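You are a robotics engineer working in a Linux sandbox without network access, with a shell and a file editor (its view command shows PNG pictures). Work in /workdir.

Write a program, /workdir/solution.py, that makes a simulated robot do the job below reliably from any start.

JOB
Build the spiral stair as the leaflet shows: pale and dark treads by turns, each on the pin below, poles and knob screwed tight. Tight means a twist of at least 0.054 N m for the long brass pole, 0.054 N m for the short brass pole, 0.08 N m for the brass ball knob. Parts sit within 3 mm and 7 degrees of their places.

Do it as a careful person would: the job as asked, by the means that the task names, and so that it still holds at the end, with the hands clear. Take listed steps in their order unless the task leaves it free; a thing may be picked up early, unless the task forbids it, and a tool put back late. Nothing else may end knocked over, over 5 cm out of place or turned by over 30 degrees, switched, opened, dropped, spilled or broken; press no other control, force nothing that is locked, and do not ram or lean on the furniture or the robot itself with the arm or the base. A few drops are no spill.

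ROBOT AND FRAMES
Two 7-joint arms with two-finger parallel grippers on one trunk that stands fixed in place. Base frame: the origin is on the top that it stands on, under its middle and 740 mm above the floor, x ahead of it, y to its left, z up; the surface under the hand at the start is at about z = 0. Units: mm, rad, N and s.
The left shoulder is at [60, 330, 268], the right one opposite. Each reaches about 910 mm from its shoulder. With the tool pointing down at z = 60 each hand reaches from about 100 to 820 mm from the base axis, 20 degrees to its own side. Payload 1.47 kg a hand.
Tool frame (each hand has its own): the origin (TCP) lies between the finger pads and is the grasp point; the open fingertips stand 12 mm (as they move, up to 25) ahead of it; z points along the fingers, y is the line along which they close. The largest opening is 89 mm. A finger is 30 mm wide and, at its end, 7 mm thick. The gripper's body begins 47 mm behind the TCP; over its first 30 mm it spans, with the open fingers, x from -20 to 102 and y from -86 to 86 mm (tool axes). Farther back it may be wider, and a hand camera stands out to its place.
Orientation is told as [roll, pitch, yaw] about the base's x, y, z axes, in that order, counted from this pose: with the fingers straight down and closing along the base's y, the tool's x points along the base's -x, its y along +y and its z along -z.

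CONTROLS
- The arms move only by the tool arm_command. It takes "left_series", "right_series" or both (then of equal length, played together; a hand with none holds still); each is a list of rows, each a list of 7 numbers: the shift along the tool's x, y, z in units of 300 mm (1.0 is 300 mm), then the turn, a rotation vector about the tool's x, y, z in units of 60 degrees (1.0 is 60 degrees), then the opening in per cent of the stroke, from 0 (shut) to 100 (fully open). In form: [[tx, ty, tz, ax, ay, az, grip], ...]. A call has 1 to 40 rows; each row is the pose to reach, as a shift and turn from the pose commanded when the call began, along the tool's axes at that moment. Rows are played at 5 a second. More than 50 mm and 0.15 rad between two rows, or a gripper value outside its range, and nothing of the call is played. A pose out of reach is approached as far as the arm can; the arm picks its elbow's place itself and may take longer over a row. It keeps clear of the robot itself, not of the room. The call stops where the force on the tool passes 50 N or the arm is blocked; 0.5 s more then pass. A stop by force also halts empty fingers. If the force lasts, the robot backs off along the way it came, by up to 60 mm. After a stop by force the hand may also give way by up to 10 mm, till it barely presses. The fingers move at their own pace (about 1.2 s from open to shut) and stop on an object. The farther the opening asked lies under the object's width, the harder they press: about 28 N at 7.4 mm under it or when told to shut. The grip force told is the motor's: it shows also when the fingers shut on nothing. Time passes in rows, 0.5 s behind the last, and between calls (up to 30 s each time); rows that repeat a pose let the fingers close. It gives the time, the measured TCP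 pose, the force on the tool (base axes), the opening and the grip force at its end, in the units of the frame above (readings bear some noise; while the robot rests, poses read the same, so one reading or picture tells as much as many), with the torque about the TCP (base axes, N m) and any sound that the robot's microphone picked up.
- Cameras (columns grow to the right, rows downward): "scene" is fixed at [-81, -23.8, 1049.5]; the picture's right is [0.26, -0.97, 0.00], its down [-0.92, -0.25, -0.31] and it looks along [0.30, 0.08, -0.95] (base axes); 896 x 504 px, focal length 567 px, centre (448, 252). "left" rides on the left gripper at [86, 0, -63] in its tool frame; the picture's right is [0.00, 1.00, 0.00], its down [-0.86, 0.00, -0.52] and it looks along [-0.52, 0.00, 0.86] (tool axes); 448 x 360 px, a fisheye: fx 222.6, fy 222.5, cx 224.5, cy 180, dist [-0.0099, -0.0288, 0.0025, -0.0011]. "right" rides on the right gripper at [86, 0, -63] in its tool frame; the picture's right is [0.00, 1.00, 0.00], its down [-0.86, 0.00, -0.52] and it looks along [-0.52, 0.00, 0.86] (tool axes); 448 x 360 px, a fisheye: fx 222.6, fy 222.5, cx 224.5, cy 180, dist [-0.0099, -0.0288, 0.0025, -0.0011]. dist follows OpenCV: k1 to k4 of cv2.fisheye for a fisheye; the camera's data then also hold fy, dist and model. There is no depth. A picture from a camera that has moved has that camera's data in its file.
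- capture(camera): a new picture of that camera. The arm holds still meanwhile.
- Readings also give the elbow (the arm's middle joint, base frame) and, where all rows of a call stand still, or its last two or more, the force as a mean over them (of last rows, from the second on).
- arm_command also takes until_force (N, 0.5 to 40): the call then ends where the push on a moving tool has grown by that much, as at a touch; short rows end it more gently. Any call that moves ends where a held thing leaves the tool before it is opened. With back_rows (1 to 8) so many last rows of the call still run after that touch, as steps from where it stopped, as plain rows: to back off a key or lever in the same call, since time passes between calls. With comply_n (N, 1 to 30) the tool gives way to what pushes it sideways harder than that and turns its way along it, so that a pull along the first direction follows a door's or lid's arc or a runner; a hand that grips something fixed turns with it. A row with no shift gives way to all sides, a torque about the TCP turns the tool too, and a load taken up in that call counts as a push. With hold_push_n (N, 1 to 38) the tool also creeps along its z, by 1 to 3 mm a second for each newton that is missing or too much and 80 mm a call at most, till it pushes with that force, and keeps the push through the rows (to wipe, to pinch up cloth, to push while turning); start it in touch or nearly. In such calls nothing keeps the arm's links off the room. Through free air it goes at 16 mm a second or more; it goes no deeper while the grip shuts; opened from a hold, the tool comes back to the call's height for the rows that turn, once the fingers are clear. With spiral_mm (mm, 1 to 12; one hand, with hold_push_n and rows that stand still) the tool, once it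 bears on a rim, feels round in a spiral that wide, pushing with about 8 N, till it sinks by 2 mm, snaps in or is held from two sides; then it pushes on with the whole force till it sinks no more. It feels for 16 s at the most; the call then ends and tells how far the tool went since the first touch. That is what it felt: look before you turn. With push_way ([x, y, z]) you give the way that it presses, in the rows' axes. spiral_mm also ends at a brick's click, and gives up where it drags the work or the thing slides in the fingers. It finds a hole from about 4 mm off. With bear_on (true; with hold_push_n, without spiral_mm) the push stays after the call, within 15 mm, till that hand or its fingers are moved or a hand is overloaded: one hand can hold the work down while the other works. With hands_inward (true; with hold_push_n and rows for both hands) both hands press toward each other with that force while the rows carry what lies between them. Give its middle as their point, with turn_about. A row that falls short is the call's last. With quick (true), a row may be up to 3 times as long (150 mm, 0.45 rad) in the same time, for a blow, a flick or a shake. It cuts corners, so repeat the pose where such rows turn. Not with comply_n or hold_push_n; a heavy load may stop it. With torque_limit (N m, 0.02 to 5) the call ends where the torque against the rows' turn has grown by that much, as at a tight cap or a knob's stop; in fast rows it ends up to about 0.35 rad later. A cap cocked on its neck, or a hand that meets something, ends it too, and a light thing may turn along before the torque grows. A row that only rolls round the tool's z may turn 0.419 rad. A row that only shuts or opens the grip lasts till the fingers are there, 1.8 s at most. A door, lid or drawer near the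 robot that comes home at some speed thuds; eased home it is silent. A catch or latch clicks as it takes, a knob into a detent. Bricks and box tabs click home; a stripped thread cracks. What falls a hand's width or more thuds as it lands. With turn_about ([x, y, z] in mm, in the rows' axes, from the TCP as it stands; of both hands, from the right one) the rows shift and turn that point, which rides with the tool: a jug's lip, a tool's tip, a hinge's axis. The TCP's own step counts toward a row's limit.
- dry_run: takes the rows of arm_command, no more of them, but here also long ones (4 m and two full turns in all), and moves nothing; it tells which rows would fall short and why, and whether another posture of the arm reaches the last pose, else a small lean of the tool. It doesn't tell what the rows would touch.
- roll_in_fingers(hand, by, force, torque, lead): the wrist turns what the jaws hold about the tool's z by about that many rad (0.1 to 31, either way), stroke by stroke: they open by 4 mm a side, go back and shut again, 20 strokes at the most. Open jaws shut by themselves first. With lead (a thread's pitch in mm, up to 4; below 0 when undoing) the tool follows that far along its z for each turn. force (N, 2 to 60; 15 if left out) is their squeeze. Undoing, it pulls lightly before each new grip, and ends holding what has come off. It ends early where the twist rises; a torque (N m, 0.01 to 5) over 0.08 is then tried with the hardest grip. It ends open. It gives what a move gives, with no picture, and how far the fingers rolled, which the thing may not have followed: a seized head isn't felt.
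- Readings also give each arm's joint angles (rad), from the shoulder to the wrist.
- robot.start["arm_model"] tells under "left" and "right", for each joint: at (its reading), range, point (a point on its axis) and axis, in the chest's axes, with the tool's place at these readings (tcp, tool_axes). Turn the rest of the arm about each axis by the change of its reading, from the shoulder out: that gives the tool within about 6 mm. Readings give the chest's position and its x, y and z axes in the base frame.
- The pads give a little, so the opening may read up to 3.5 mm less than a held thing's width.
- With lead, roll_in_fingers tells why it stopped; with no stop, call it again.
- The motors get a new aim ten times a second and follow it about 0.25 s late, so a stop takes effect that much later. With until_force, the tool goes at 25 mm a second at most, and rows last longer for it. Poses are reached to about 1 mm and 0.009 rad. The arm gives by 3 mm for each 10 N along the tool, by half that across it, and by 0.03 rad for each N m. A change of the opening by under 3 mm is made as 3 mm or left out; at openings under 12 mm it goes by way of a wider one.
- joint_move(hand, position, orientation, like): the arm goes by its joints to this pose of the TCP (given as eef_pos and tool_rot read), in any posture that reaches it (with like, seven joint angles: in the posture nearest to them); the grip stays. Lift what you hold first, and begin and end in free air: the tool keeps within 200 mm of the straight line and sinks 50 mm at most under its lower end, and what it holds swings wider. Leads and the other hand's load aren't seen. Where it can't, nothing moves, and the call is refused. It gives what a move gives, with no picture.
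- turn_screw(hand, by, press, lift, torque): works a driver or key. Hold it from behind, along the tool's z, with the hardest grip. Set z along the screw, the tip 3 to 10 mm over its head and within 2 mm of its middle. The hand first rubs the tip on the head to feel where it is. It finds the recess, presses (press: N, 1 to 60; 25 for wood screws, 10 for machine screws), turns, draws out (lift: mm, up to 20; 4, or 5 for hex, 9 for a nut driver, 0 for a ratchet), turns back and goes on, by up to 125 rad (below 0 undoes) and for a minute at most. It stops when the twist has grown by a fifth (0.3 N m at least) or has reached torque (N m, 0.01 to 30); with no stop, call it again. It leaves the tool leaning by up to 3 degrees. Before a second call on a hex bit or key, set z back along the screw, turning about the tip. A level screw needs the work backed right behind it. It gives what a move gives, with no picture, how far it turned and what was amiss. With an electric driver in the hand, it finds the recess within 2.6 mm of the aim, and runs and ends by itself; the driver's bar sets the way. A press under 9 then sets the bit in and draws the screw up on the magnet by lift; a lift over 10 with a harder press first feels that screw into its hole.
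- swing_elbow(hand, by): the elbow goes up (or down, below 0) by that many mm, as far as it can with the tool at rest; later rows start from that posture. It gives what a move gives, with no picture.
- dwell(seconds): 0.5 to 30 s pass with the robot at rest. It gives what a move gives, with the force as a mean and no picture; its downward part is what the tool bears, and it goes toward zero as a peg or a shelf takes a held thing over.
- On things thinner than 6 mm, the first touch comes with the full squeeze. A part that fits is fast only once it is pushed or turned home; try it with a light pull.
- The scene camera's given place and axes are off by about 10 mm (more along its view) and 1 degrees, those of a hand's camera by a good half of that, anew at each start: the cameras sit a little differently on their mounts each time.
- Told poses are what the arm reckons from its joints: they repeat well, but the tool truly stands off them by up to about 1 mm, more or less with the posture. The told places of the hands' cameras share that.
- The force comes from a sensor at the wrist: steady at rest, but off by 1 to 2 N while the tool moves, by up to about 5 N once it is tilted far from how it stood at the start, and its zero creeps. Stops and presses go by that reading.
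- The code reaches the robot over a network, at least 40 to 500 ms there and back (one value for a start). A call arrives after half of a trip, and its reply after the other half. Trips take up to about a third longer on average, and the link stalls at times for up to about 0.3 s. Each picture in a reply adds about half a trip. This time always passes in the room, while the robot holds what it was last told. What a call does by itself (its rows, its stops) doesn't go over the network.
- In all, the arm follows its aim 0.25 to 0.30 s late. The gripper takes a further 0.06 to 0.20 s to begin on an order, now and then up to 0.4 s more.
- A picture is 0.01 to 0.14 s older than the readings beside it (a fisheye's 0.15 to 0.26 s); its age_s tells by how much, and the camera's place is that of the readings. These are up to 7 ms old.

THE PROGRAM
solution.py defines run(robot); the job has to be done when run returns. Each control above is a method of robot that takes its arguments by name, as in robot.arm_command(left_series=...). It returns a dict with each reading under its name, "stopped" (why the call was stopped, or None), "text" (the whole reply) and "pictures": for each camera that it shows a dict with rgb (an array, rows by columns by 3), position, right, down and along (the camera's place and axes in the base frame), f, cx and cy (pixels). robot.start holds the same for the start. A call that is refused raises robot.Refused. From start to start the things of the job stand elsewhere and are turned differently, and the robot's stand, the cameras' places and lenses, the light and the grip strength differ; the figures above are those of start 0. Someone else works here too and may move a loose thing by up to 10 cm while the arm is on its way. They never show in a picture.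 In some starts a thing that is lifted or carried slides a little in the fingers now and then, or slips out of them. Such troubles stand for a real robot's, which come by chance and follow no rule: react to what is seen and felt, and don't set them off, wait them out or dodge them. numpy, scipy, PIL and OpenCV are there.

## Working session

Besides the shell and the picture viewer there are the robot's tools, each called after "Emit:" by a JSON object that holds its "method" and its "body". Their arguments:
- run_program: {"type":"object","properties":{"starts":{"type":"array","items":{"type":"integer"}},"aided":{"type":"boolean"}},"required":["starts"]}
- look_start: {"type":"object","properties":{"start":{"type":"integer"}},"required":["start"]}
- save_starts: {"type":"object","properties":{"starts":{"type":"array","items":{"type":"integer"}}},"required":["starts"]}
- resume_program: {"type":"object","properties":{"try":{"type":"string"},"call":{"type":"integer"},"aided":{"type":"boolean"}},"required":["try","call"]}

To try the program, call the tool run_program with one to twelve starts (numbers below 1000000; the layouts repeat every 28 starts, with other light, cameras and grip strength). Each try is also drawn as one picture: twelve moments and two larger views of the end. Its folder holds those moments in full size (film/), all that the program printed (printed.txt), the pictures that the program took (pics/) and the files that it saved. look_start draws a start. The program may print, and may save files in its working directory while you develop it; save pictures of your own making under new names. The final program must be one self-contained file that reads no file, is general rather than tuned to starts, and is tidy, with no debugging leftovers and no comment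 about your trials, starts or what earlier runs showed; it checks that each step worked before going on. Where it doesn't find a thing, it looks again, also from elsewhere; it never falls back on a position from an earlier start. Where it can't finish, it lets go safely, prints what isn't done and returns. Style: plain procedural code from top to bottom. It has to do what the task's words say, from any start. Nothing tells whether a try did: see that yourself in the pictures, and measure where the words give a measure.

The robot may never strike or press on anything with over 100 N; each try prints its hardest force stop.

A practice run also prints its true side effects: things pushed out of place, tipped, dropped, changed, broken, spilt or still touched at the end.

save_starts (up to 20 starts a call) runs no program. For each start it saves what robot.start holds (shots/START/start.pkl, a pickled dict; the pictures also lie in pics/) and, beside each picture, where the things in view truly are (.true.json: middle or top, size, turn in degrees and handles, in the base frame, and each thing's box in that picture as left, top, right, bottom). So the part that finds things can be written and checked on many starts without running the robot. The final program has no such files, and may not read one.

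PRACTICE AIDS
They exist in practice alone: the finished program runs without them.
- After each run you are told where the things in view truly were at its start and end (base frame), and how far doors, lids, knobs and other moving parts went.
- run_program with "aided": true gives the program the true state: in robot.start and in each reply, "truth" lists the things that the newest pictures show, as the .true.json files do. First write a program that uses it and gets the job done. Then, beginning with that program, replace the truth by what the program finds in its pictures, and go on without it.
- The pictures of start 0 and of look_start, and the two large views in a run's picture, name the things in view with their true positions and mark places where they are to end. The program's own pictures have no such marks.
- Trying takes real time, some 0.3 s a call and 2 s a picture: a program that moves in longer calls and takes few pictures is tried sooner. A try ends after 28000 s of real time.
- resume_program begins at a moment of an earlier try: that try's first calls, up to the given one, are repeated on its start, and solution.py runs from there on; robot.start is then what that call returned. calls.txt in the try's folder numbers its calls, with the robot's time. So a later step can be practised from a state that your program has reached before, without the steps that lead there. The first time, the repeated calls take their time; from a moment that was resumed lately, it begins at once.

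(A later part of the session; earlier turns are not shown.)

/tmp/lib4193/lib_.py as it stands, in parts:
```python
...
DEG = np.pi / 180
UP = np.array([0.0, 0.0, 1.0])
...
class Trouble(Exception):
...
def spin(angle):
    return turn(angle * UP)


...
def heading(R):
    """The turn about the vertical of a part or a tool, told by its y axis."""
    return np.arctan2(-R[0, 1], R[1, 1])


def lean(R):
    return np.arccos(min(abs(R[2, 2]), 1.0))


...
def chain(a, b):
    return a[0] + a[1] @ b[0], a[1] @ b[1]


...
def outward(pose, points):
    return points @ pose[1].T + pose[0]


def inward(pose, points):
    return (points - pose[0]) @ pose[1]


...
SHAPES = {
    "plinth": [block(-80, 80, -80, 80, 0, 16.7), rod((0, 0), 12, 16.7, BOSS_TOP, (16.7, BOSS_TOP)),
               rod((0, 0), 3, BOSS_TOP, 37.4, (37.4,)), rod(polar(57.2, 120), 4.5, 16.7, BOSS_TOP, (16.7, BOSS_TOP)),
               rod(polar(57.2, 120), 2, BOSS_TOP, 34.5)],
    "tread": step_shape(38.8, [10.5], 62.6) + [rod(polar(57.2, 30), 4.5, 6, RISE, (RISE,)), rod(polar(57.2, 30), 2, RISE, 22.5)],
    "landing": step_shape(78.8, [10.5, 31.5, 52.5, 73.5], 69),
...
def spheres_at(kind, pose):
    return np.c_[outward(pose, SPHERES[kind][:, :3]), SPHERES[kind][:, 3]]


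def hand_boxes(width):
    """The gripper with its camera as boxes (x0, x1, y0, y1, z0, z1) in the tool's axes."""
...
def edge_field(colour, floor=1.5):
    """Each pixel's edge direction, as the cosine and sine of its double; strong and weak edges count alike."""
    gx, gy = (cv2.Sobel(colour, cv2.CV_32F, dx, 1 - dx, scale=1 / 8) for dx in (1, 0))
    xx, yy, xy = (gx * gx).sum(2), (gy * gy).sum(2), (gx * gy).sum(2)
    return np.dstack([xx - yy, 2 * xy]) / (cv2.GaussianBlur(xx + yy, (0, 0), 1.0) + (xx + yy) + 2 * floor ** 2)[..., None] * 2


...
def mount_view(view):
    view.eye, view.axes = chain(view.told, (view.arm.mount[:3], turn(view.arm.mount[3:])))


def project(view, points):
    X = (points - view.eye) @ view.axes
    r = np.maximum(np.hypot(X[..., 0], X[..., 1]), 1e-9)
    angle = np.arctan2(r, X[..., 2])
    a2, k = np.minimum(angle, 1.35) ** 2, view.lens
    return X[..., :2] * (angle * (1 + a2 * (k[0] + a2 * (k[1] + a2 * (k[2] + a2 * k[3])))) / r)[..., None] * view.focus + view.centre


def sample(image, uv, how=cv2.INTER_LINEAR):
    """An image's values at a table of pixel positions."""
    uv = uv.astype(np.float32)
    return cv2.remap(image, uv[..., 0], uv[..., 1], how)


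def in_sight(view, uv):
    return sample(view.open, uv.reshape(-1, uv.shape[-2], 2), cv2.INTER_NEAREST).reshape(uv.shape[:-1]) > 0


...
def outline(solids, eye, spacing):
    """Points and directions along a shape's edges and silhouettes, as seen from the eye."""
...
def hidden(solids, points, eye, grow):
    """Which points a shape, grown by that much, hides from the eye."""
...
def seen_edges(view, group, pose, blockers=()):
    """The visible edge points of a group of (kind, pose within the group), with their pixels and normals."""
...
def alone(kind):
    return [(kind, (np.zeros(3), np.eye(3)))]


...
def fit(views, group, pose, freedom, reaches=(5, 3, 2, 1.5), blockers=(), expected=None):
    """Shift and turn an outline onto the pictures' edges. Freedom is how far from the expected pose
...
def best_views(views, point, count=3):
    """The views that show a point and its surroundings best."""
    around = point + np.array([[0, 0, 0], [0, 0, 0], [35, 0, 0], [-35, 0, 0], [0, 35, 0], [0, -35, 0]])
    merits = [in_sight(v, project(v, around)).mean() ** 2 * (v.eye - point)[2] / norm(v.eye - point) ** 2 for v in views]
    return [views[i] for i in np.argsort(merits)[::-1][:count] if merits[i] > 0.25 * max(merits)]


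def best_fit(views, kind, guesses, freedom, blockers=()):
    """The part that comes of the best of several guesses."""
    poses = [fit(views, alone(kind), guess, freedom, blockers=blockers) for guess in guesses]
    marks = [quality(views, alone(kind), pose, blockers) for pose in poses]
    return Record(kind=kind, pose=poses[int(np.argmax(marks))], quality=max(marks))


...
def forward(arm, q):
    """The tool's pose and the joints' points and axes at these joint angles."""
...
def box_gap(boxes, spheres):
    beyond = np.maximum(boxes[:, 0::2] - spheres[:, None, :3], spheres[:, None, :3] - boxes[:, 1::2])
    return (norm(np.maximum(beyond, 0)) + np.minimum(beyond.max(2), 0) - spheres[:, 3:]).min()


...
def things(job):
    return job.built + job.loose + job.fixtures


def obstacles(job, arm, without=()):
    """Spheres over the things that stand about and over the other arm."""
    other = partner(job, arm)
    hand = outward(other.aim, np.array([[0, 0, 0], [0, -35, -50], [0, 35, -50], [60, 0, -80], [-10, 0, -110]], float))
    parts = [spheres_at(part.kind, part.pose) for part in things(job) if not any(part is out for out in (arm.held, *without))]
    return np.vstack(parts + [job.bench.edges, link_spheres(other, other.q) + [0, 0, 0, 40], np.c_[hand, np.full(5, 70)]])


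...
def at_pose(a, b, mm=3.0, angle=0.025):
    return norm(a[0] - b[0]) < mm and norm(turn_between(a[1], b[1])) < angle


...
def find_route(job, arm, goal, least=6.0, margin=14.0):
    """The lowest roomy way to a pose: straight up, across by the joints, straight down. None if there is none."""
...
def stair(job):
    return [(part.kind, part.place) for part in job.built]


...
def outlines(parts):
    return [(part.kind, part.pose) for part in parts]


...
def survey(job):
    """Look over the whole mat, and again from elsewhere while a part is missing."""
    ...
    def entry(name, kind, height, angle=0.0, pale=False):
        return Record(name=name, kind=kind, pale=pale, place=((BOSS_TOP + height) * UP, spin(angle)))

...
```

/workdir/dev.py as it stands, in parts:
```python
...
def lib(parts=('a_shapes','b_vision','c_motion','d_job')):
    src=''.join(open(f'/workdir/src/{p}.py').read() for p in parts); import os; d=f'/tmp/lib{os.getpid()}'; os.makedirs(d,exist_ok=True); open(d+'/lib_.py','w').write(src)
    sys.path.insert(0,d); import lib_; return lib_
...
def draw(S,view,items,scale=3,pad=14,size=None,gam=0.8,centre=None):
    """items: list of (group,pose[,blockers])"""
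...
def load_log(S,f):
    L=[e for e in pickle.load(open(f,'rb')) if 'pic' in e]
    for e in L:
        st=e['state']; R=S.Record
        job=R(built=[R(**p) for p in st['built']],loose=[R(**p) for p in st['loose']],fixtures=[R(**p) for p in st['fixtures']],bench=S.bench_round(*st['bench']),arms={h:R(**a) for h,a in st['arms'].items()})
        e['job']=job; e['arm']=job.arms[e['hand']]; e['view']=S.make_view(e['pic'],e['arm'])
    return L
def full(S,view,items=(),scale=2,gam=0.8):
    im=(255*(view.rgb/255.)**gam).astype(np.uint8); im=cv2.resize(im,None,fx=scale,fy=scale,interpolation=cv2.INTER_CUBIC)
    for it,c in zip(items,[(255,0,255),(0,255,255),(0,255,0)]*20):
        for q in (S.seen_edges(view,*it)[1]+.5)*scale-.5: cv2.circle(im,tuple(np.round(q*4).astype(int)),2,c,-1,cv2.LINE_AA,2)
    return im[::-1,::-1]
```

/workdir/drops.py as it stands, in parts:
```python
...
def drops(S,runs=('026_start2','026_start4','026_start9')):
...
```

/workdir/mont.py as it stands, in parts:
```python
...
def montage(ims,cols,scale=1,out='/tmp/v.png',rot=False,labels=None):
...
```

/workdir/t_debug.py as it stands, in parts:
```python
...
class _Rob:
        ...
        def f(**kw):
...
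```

View /tmp/v.png

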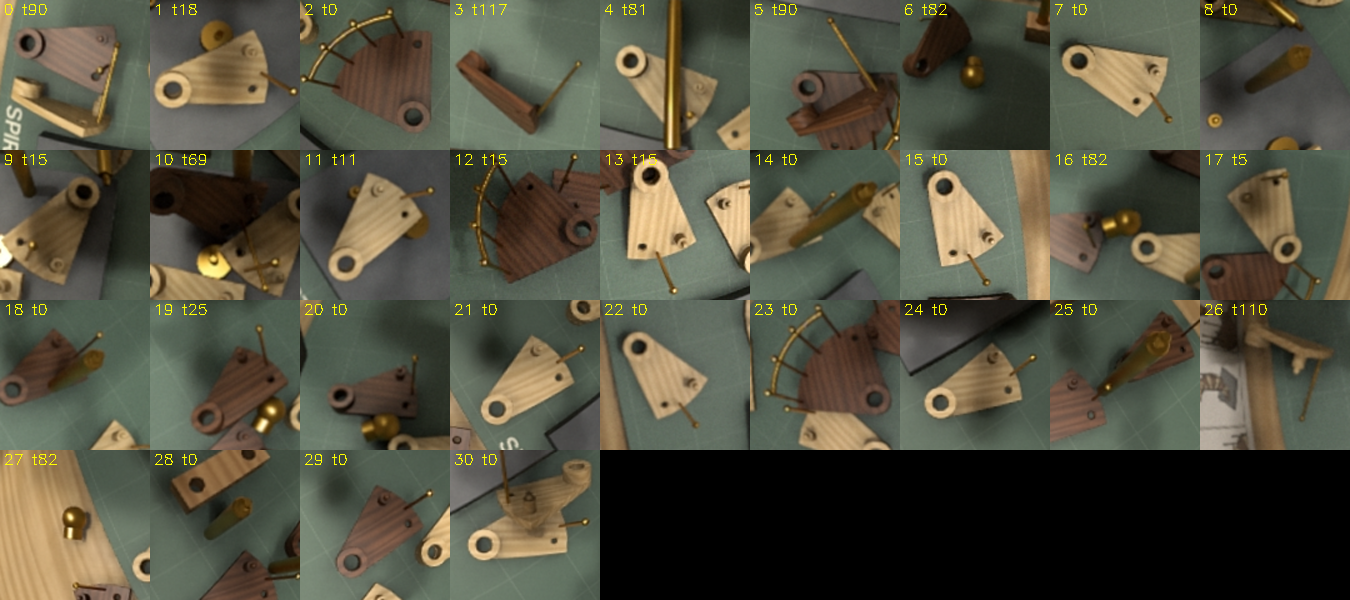

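```bash
cd /workdir
cat > src/b2_fallen.py <<'E'
# ---------------------------------------------------------------- finding a part that has fallen

VOXEL = 3.0
VOLUME = (46, 100, 100)   # cells along z, y and x


def directions(count):
    """Unit vectors spread evenly from straight up to straight down."""
    z, angle = np.linspace(1, -1, count), np.arange(count) * np.pi * (3 - np.sqrt(5))
    return np.c_[np.sqrt(1 - z * z) * np.cos(angle), np.sqrt(1 - z * z) * np.sin(angle), z]


WAYS = directions(70)[:35]


def upright(way):
    """The least turn that points a direction straight up."""
    return Rotation.align_vectors([UP], [way])[0].as_matrix()


def evidence(views, corner, known):
    """For each cell of a volume and each of WAYS: how well the pictures show an edge there that runs that way
    and belongs to no known part."""
    cells = corner + VOXEL * np.indices(VOLUME).reshape(3, -1).T[:, ::-1]
    total, count = np.zeros((len(WAYS), len(cells)), np.float32), np.full(len(cells), 0.7, np.float32)
    for view in views:
        field = edge_field(view.even, 4.0) * view.open[..., None]
        for kind, pose in known:
            for u, v in np.round(seen_edges(view, alone(kind), pose)[1]).astype(int):
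                field[v - 2:v + 3, u - 2:u + 3] = 0
        waves = [(np.cos(a), np.sin(a)) for a in np.arange(12) * 30 * DEG]
        maps = np.array([cv2.GaussianBlur(cv2.dilate(np.clip(-field @ wave, 0, 1) ** 2, np.ones((4, 4))), (0, 0), 1.2) for wave in waves])
        uv = project(view, cells)
        seen = np.flatnonzero(in_sight(view, uv.reshape(-1, VOLUME[2], 2)))
        u, v = np.ceil(uv[seen]).astype(int).T
        rates = np.array([project(view, cells[seen] + e) - uv[seen] for e in np.eye(3)], np.float32).T
        for layer, way in zip(total, WAYS.astype(np.float32)):
            along = rates @ way
            layer[seen] += maps[np.round(np.arctan2(along[1], along[0]) / (15 * DEG)).astype(int) % 12, v, u]
        count[seen] += 1
    return (255 * total / count).astype(np.uint16)


def find_fallen(views, kind, spot, known):
    """A part near a spot, however it lies."""
    corner = np.array([*(spot - VOXEL * np.array(VOLUME[1:]) / 2), 0])
    near = best_views(views, np.array([*spot, 30]), 5)
    volume = evidence(near, corner, known)
    strides, span, found = np.array([1, VOLUME[2], VOLUME[1] * VOLUME[2]]), 15 * VOLUME[1] * VOLUME[2], []
    for up in directions(280):
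        eye = 1e4 * (up + 0.2 * upright(up)[0])
        points, ways = outline(SHAPES[kind], eye, 2.0)
        low = (points @ up).min()
        keep = np.flatnonzero(~hidden(SHAPES[kind], points, eye, -0.12) & (points @ up < low + 85))
        keep = keep[np.linspace(0, len(keep) - 1, 60).astype(int)]
        for R in [spin(a) @ upright(up) for a in np.arange(0, 360, 12) * DEG]:
            turned = points[keep] @ R.T
            least = np.array([*turned[:, :2].min(0), low])
            steps = np.round((turned - least) / VOXEL).astype(int)
            scores = np.zeros(span, np.uint16)
            for layer, offset in zip(abs(ways[keep] @ R.T @ WAYS.T).argmax(1), steps @ strides):
                scores += volume[layer, offset:offset + span]
            scores = scores.reshape(-1, *VOLUME[1:])[:, :VOLUME[1] - steps[:, 1].max(), :VOLUME[2] - steps[:, 0].max()]
            best = np.unravel_index(scores.argmax(), scores.shape)
            found.append((int(scores[best]), corner + VOXEL * np.array(best[::-1]) - least, R))
    guesses = []
    for _, p, R in sorted(found, key=lambda entry: -entry[0])[:400]:
        if len(guesses) < 16 and not any(at_pose((p, R), guess, 8, 0.3) for guess in guesses):
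            guesses.append((p, R))
    return best_fit(best_views(views, guesses[0][0], 4), kind, guesses, (20, 20, 20, 0.3, 0.3, 0.3), known)
E
cat > /tmp/ff.py <<'E'
import os; os.environ['OMP_NUM_THREADS']='1'; os.environ['OPENBLAS_NUM_THREADS']='1'
import sys; sys.path.insert(0,'/workdir')
from drops import *
cv2.setNumThreads(1)
S=lib(('a_shapes','b_vision','b2_fallen','c_motion','d_job')); D=drops(S); res={}
MID={'tread':[28,15.4,32.4],'landing':[28,27.5,35],'long pole':[0,0,64],'short pole':[0,0,47.5],'knob':[0,0,15.5]}
for i in map(int,sys.argv[2:]):
    d=D[i]; t=time.time(); known=S.outlines(S.things(d.job))+[(r.kind,r.pose) for j,r in res.items() if D[j].run==d.run and r.quality>.5]
    spot=d.at[0][:2] if np.hypot(*(d.at[0][:2]-d.true['centre'][:2]))<90 else np.array(d.true['centre'][:2])+25
    r=res[i]=S.find_fallen(d.views,d.kind,spot,known)
    print(i,d.kind,f'{time.time()-t:.0f}s q{r.quality:.2f}',np.round(S.outward(r.pose,np.array(MID[d.kind]))-d.true['centre']),round(np.arccos(r.pose[1][2,2])/S.DEG),d.true['tilt'],flush=True)
pickle.dump({i:(r.kind,r.pose,r.quality) for i,r in res.items()},open(f'/tmp/ff{sys.argv[1]}.pkl','wb'))
E
(timeout 570 python /tmp/ff.py a $(seq 0 15) > /tmp/fa.txt 2>&1 & timeout 570 python /tmp/ff.py b $(seq 16 30) > /tmp/fb.txt 2>&1; wait); cat /tmp/fa.txt /tmp/fb.txt
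```

```text
0 tread 10s q0.79 [-1. -0.  0.] 90 90
1 tread 9s q0.87 [-1. -0.  0.] 17 18
2 landing 10s q0.83 [ 0.  1. -0.] 1 0
3 tread 9s q0.74 [-0. -1. -1.] 117 117
4 long pole 7s q0.81 [-1. -2. -3.] 82 81
5 tread 8s q0.48 [-86.  65. -17.] 124 90
6 knob 7s q0.66 [-1.  3. -6.] 88 82
7 tread 10s q0.90 [-1.  0.  1.] 1 0
8 short pole 8s q0.32 [-119.  -45.  -66.] 90 0
9 tread 10s q0.86 [ 0. -1.  0.] 16 15
10 tread 10s q0.78 [ 48. 115. -44.] 0 69
11 tread 9s q0.76 [-2.  2. -1.] 12 11
12 landing 11s q0.83 [-0.  0. -1.] 15 15
13 tread 10s q0.92 [-1. -1. -0.] 15 15
14 long pole 8s q0.61 [ 130. -162.  -25.] 32 0
15 tread 10s q0.91 [-1. -1.  0.] 0 0
16 knob 8s q0.51 [ 4.  2. -5.] 13 82
17 tread 8s q0.85 [-1. -0. -0.] 5 5
18 short pole 8s q0.70 [   6. -101.  -10.] 180 0
19 tread 9s q0.80 [-1.  0. -0.] 25 25
20 tread 7s q0.50 [156. -90.  12.] 69 0
21 tread 9s q0.88 [ 1. -1.  1.] 0 0
22 tread 10s q0.86 [-1. -1. -0.] 1 0
23 landing 11s q0.72 [ 0. -0. -1.] 1 0
24 tread 10s q0.92 [ 2. -0.  2.] 0 0
25 long pole 8s q0.44 [ 128. -150.  -18.] 154 0
26 tread 10s q0.67 [ 0. -0.  1.] 109 110
27 knob 7s q0.78 [ 0.  0. -0.] 81 82
28 short pole 8s q0.90 [ 1.  1. -9.] 180 0
29 tread 9s q0.85 [ 1. -1.  1.] 0 0
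30 tread 9s q0.68 [39. 25. 10.] 52 0
```

```bash
cd /workdir
cat > /tmp/tw.py <<'E'
import sys,pickle,numpy as np
sys.path.insert(0,'/workdir')
from dev import *
S=lib()
for r,a,b in (('025_start1',640,960),('025_start3',740,945)):
  for e in pickle.load(open(f'/workdir/runs/{r}/log.pkl','rb')):
    if 'pic' in e and a<e['n']<b:
        T=e['truth']; T=T['things'] if isinstance(T,dict) else T
        y=[t['yaw'] for t in T if 'landing' in t['name']]; arm=e['state']['arms'][e['hand']]
        if y: print(e['n'],e['where'][-2][:4],e['hand'][0],round(S.heading(arm['pose'][1])/S.DEG),y[0],end=' | ')
  print()
E
python /tmp/tw.py; grep -v '^\.\.\.' runs/025_start1/printed.txt | awk '/\[847\] choose/{f=1} f' | head -27 | cut -c1-130
```

```text
648 line l 0 92.0 | 712 put_ l 45 95.0 | 722 tour l 60 95.0 | 725 tour l 120 95.0 | 731 tour r -80 95.0 | 734 tour r -100 95.0 | 737 tour r -90 95.0 | 744 pick l 0 95.0 | 753 line l 0 95.0 | 817 put_ l 0 94.0 | 828 tour l 100 94.0 | 832 tour l 60 92.0 | 835 tour l 120 92.0 | 841 tour r -80 92.0 | 844 tour r -100 92.0 | 847 tour r -90 92.0 | 853 pick l 90 92.0 | 862 line l 90 92.0 | 925 put_ l 90 93.0 | 935 tour l 100 93.0 | 939 tour l 60 85.0 | 942 tour l 120 85.0 | 948 tour r -80 85.0 | 951 tour r -100 85.0 | 954 tour r -90 85.0 | 958 tour r -50 85.0 | 
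741 pick l 45 91.0 | 750 line l 0 91.0 | 813 put_ l 45 93.0 | 823 tour l 60 93.0 | 826 tour l 120 93.0 | 832 tour r -80 93.0 | 835 tour r -100 93.0 | 838 tour r -90 93.0 | 845 pick l 0 93.0 | 854 line l 0 93.0 | 917 put_ l 0 93.0 | 927 tour l 60 93.0 | 930 tour l 120 93.0 | 936 tour r -80 93.0 | 939 tour r -100 93.0 | 942 tour r -90 93.0 | 
  [847] choose knob: [281.3, 133.7, 9.6] y0.0 l0.0 0.3s left y90 l0 w24
  [858] pick_up [280.5, 135.1, 9.5] y0.0 l0.0 q0.67 w22.8
  [862] see_load q0.66 d[-1.3, -0.2, 0.8] r[-0.1, 0.2, -0.0] w22.8
  [862] line_up stair [325.0, -126.3, 10.0] y2.2 l0.0 axis [323.8, -126.3, 244.0] tool [323.7, -127.6, 279.1] y90.1 l0.1
  [865] feel True off [-0.0, 1.2, 3.2] F[-0.3, 0.4, -0.5] w22.8
  [868] feel True off [0.3, -1.8, 6.1] F[-0.1, -0.6, 0.4] w22.8
  [871] feel True off [-0.3, 0.5, 3.3] F[-0.4, -0.3, -0.3] w22.8
  [874] feel True off [0.2, 0.3, 3.5] F[0.5, -0.5, -0.6] w22.8
  [877] feel True off [0.5, 1.0, 3.2] F[1.4, 1.4, -0.4] w22.8
  [880] feel True off [-0.5, -1.6, 6.1] F[-0.2, -0.7, 0.3] w22.8
  [883] feel True off [0.0, 0.1, 6.3] F[0.1, -0.6, 0.0] w22.8
  [886] feel True off [-0.0, -0.1, 6.2] F[0.3, -0.8, 0.1] w22.8
  [889] feel True off [-1.4, 0.1, 3.5] F[-2.4, -0.5, 0.1] w22.8
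  [892] feel True off [1.4, 0.2, 6.2] F[-0.1, -0.8, 0.0] w22.8
  [895] feel False off [-0.0, -0.6, 3.5] F[-0.2, -0.9, 4.2] w22.8
  [898] feel False off [0.5, 0.0, 3.3] F[1.4, -2.4, 4.1] w22.8
  [901] feel True off [1.2, 0.5, 3.3] F[2.6, -0.5, 0.2] w22.8
  [904] feel True off [-0.9, -0.8, 6.2] F[-0.3, -0.2, 0.3] w22.8
  [907] feel True off [0.5, 0.2, 6.1] F[0.1, -0.5, -0.3] w22.8
  [910] feel True off [-1.0, -0.3, 6.4] F[0.3, -0.9, 0.2] w22.8
  [913] feel True off [0.6, 0.3, 6.4] F[-0.1, -0.9, 0.2] w22.8
  [916] feel True off [-0.4, 0.0, 6.3] F[0.0, -0.4, 0.3] w22.8
  [919] feel True off [0.2, 0.3, 6.2] F[0.0, -0.3, 0.6] w22.8
knob: it does not go on; trying again
  [925] see_load q0.67 d[0.1, -0.3, -0.4] r[0.1, 0.1, -0.0] w22.8
  [928] feel True off [-0.1, 0.3, 3.0] F[0.2, -0.5, 0.4] w22.8
  [954] take_stock False 6v 16s stair [325.0, -126.3, 10.0] y2.2 l0.0 kno0.71
```

```bash
cd /workdir && sed -n '932,939p' runs/025_start1/calls.txt; cat > /tmp/tw2.py <<'E'
import sys,pickle,numpy as np
sys.path.insert(0,'/workdir')
from dev import *
import mock
S=lib(); L=load_log(S,'/workdir/runs/025_start1/log.pkl')
e=[e for e in L if e['n']==935][0]; f=[e for e in L if e['n']==939][0]; job=e['job']; arm=e['arm']
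print(arm.pose[0],arm.q,f['arm'].pose[0],f['arm'].q)
top,stops,over=S.find_route(job,arm,f['arm'].aim,2.0); print(top[0],over[0],len(stops))
cloud=S.obstacles(job,arm); land=S.spheres_at('landing',job.built[-1].pose)
for a,b in zip(stops,stops[1:]):
  for s in np.linspace(0,1,13):
    q=a+(b-a)*s; pose=S.forward(arm,q)[0]; B=S.hand_boxes(89); sp=np.c_[S.inward(pose,land[:,:3]),land[:,3]]
    g=[S.box_gap(b_[None],sp) for b_ in B]
    print(round(s,2),np.round(pose[0]),round(S.heading(pose[1])/S.DEG),int(np.argmin(g)),round(min(g),1))
cv2.imwrite('/tmp/v.png',np.hstack([full(S,x['view'],[(S.stair(job),job.built[0].pose)],1.5) for x in (e,f)])[...,::-1])
E
python /tmp/tw2.py
```

```text
932 1992.6 s arm_command
933 1994.3 s joint_move
934 1995.7 s arm_command
935 1996.0 s capture
936 1998.0 s joint_move
937 1999.7 s joint_move
938 2001.3 s arm_command
939 2001.6 s capture
[ 311.3 -120.   308.3] [ 0.967 -0.15   0.044  2.103  0.208  0.826 -0.496] [336.3 147.4 231. ] [ 0.464 -0.473 -0.007  2.489  0.216  1.145 -1.73 ]
[ 311.47911019 -120.53138181  308.48317994] [336.85860507 147.7756686  280.        ] 3
0.0 [ 311. -121.  308.] 100 1 1.5
0.08 [ 314. -103.  312.] 98 0 -0.2
0.17 [315. -86. 314.] 97 0 1.6
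0.25 [316. -69. 316.] 95 0 8.9
0.33 [316. -53. 317.] 94 0 16.4
0.42 [315. -36. 318.] 92 0 27.7
0.5 [314. -20. 319.] 91 0 41.8
0.58 [313.  -4. 318.] 89 1 56.6
0.67 [311.  12. 318.] 87 1 71.5
0.75 [308.  27. 316.] 86 5 81.8
0.83 [305.  42. 315.] 84 5 91.5
0.92 [301.  57. 312.] 83 5 101.5
1.0 [297.  70. 309.] 81 12 111.3
0.0 [297.  70. 309.] 81 12 111.3
0.08 [302.  76. 307.] 79 12 109.2
0.17 [306.  83. 304.] 77 12 107.9
0.25 [310.  89. 301.] 76 12 107.2
0.33 [313.  95. 298.] 74 12 107.3
0.42 [317. 101. 296.] 72 12 108.2
0.5 [320. 108. 293.] 70 12 109.8
0.58 [324. 114. 291.] 69 12 112.1
0.67 [327. 121. 289.] 67 12 115.2
0.75 [329. 128. 286.] 65 12 118.9
0.83 [332. 134. 284.] 63 12 123.3
0.92 [335. 141. 282.] 62 12 128.2
1.0 [337. 148. 280.] 60 12 133.6
```

View /tmp/v.png

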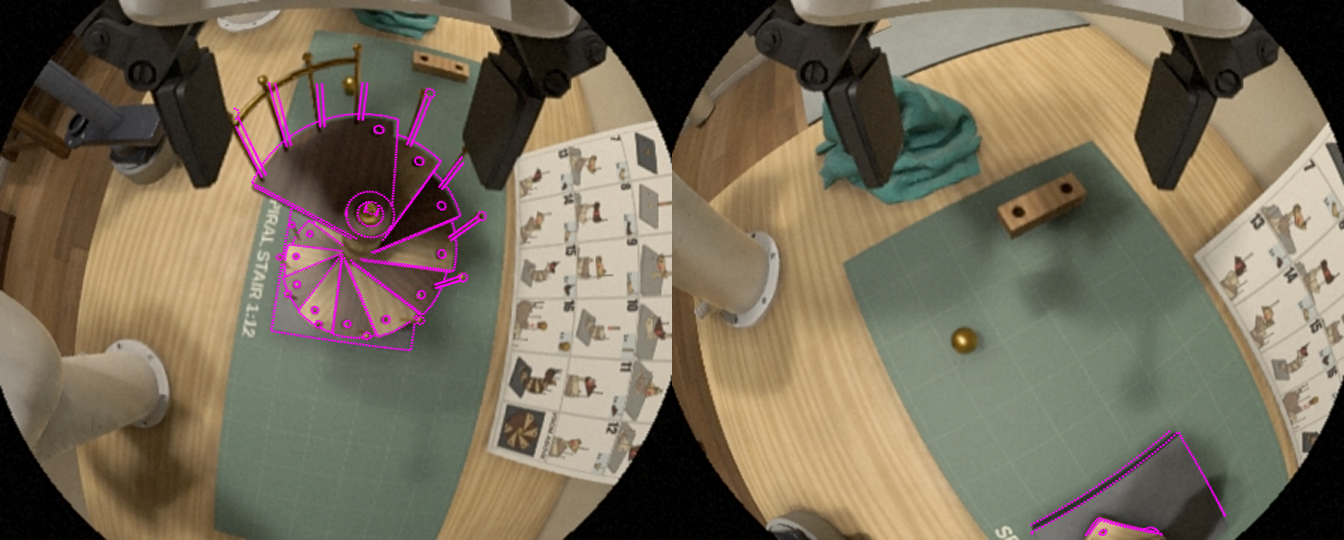

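```bash
cd /workdir && cat > /tmp/la.py <<'E'
import sys,pickle,numpy as np
sys.path.insert(0,'/workdir')
from dev import *
S=lib(); L=load_log(S,'/workdir/runs/025_start1/log.pkl'); ims=[]
for n in (558,648,935):
    e=[e for e in L if e['n']==n][0]; job=e['job']; v=e['view']
    T=e['truth']; T=T['things'] if isinstance(T,dict) else T
    print([t for t in T if 'landing' in t['name']])
    pose=S.chain(e['arm'].pose,e['arm'].in_hand) if n==558 else job.built[-1].pose
    pose=S.fit([v],S.alone('landing'),pose,S.LOOSE); print(S.lean(pose[1])/S.DEG,pose[0])
    ims.append(draw(S,v,[(S.alone('landing'),pose)],size=440,pad=30))
montage(ims,3)
E
python /tmp/la.py
```

```text
[{'name': 'railed landing', 'centre': [290.0, -59.0, 316.0], 'size': [80.0, 79.0, 71.0], 'yaw': 91.0, 'tilt': 1, 'foot_top_z': [280.0, 352.0]}]
0.7066200494029733 [318.62734113 -86.57318984 280.25796263]
[{'name': 'railed landing', 'centre': [296.0, -101.0, 260.0], 'size': [80.0, 79.0, 71.0], 'yaw': 92.0, 'tilt': 3, 'foot_top_z': [221.0, 298.0]}]
0.9599855479445828 [ 326.19247369 -128.30101472  225.51599893]
[{'name': 'railed landing', 'centre': [294.0, -99.0, 259.0], 'size': [80.0, 79.0, 71.0], 'yaw': 93.0, 'tilt': 3, 'foot_top_z': [220.0, 298.0]}]
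3.1084179928601765 [ 324.28170958 -126.29254571  224.68504618]
```

View /tmp/v.png

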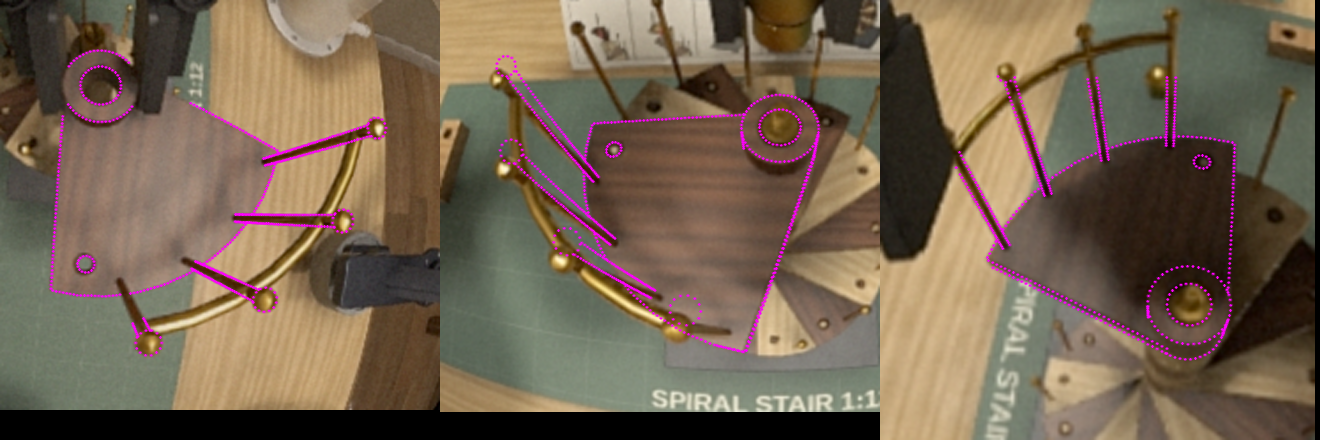

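```bash
cd /workdir
cat > /tmp/dr.py <<'E'
import sys,pickle,numpy as np
sys.path.insert(0,'/workdir')
from dev import *
S=lib()
for r in ('025_start1','025_start3'):
  L=load_log(S,f'/workdir/runs/{r}/log.pkl'); out={}
  for e in L:
    job=e['job']; v=e['view']
    if 'tour' not in e['where'] or len(job.built)<4: continue
    out.setdefault(len(job.built),[]).append(e)
  for n,E in out.items():
    E=E[:6]; job=E[0]['job']; V=S.best_views([e['view'] for e in E],job.built[0].pose[0]+100*S.UP,3); s=''
    for p in job.built:
      if p.kind in S.WEDGE:
        pose=S.fit(V,S.alone(p.kind),p.pose,(.5,.5,.5,.2,.2,.2),blockers=S.outlines(q for q in job.built if q is not p)); z=p.pose[1].T@pose[1][:,2]
        s+=f' {S.lean(pose[1])/S.DEG:.1f}@{np.arctan2(z[1],z[0])/S.DEG:.0f}'
    print(r,n,s)
E
python /tmp/dr.py
```

```text
025_start1 7  1.3@109 1.9@60 2.2@48 2.3@35 2.4@37
025_start1 15  0.0@0 0.0@0 0.0@0 2.4@-11 1.0@76 1.5@33 0.8@84 1.3@-5 1.1@22 1.7@47 1.3@19 3.1@47
025_start3 5  6.3@25 4.8@44 1.5@13
025_start3 15  0.0@0 3.3@-6 2.2@39 1.5@24 1.2@42 1.6@36 1.4@11 1.3@-22 0.8@15 1.1@38 1.0@33 3.0@63
```

```bash
cd /workdir && cp -r src src_025
cat > /tmp/br.py <<'E'
import sys; sys.path.insert(0,'/workdir')
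from drops import *
S=lib(('a_shapes','b_vision','b2_fallen','c_motion','d_job'))
def br(views,pts):
    out=[]
    for v in S.best_views(views,pts.mean(0),4):
        uv=S.project(v,pts); ok=S.in_sight(v,uv); t=np.log((v.rgb[...,1]+6)/(v.rgb[...,2]+6)); x=S.sample(t,uv[None])[0]-np.median(t[v.open>0]); out.append(np.where(ok,x,np.nan))
    return np.round(np.nanmedian(out,0),1)
import warnings; warnings.simplefilter('ignore')
for r in ('025_start0','025_start1','025_start3','025_start15','026_start2','026_start4','026_start9'):
    L=load_log(S,f'/workdir/runs/{r}/log.pkl'); job=[e for e in L if e['job'].loose][0]['job']; V=[e['view'] for e in L[:12]]
    for v in V: v.arm.mount=job.arms[v.arm.name].mount; S.mount_view(v)
    P={p.kind:p for p in job.loose}; z=np.linspace(30,112,7)[:,None]*S.UP
    pale=[p for p in job.loose if p.kind=='tread' and p.pale][0]
    print(r,br(V,P['long pole'].pose[0]+z),br(V,P['short pole'].pose[0]+z)[3:],br(V,S.outward(P['knob'].pose,np.array([[0,0,19.],[0,0,8]]))),br(V,S.outward(pale.pose,np.array([[30,8,6.],[40,8,6]]))),br(V,np.array([[*(job.bench.middle+[-190,50]),0]]*2)))
E
python /tmp/br.py
```

```text
025_start0 [0.9 1.  0.7 0.9 0.8 0.9 0.8] [1.  0.8 0.2 0.4] [0.6 0.3] [0.2 0.2] [0.2 0.2]
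025_start1 [1.  1.  0.8 0.9 0.8 1.  0.9] [0.9 0.9 0.4 0.2] [0.4 0.8] [0.2 0.2] [0.2 0.2]
025_start3 [1.  0.9 0.8 0.9 0.7 0.9 0.9] [0.8 0.9 0.4 0.2] [0.6 0.7] [0.1 0.1] [0.2 0.2]
025_start15 [0.9 0.8 0.8 0.8 0.9 0.9 0.9] [1.1 0.9 0.3 0.2] [0.8 1.1] [0.1 0.1] [0.2 0.2]
026_start2 [1.  1.  0.9 1.  0.7 0.9 0.8] [0.9 0.8 0.4 0.2] [0.4 0.7] [0. 0.] [0.2 0.2]
026_start4 [1.  1.  1.  0.9 0.7 0.9 0.8] [0.8 0.9 0.3 0.2] [0.4 0.6] [0.1 0.1] [0.2 0.2]
026_start9 [0.8 0.7 0.7 0.7 0.7 0.8 1.1] [0.9 0.6 0.3 0.2] [0.7 0.5] [0.1 0.1] [0.2 0.2]
```

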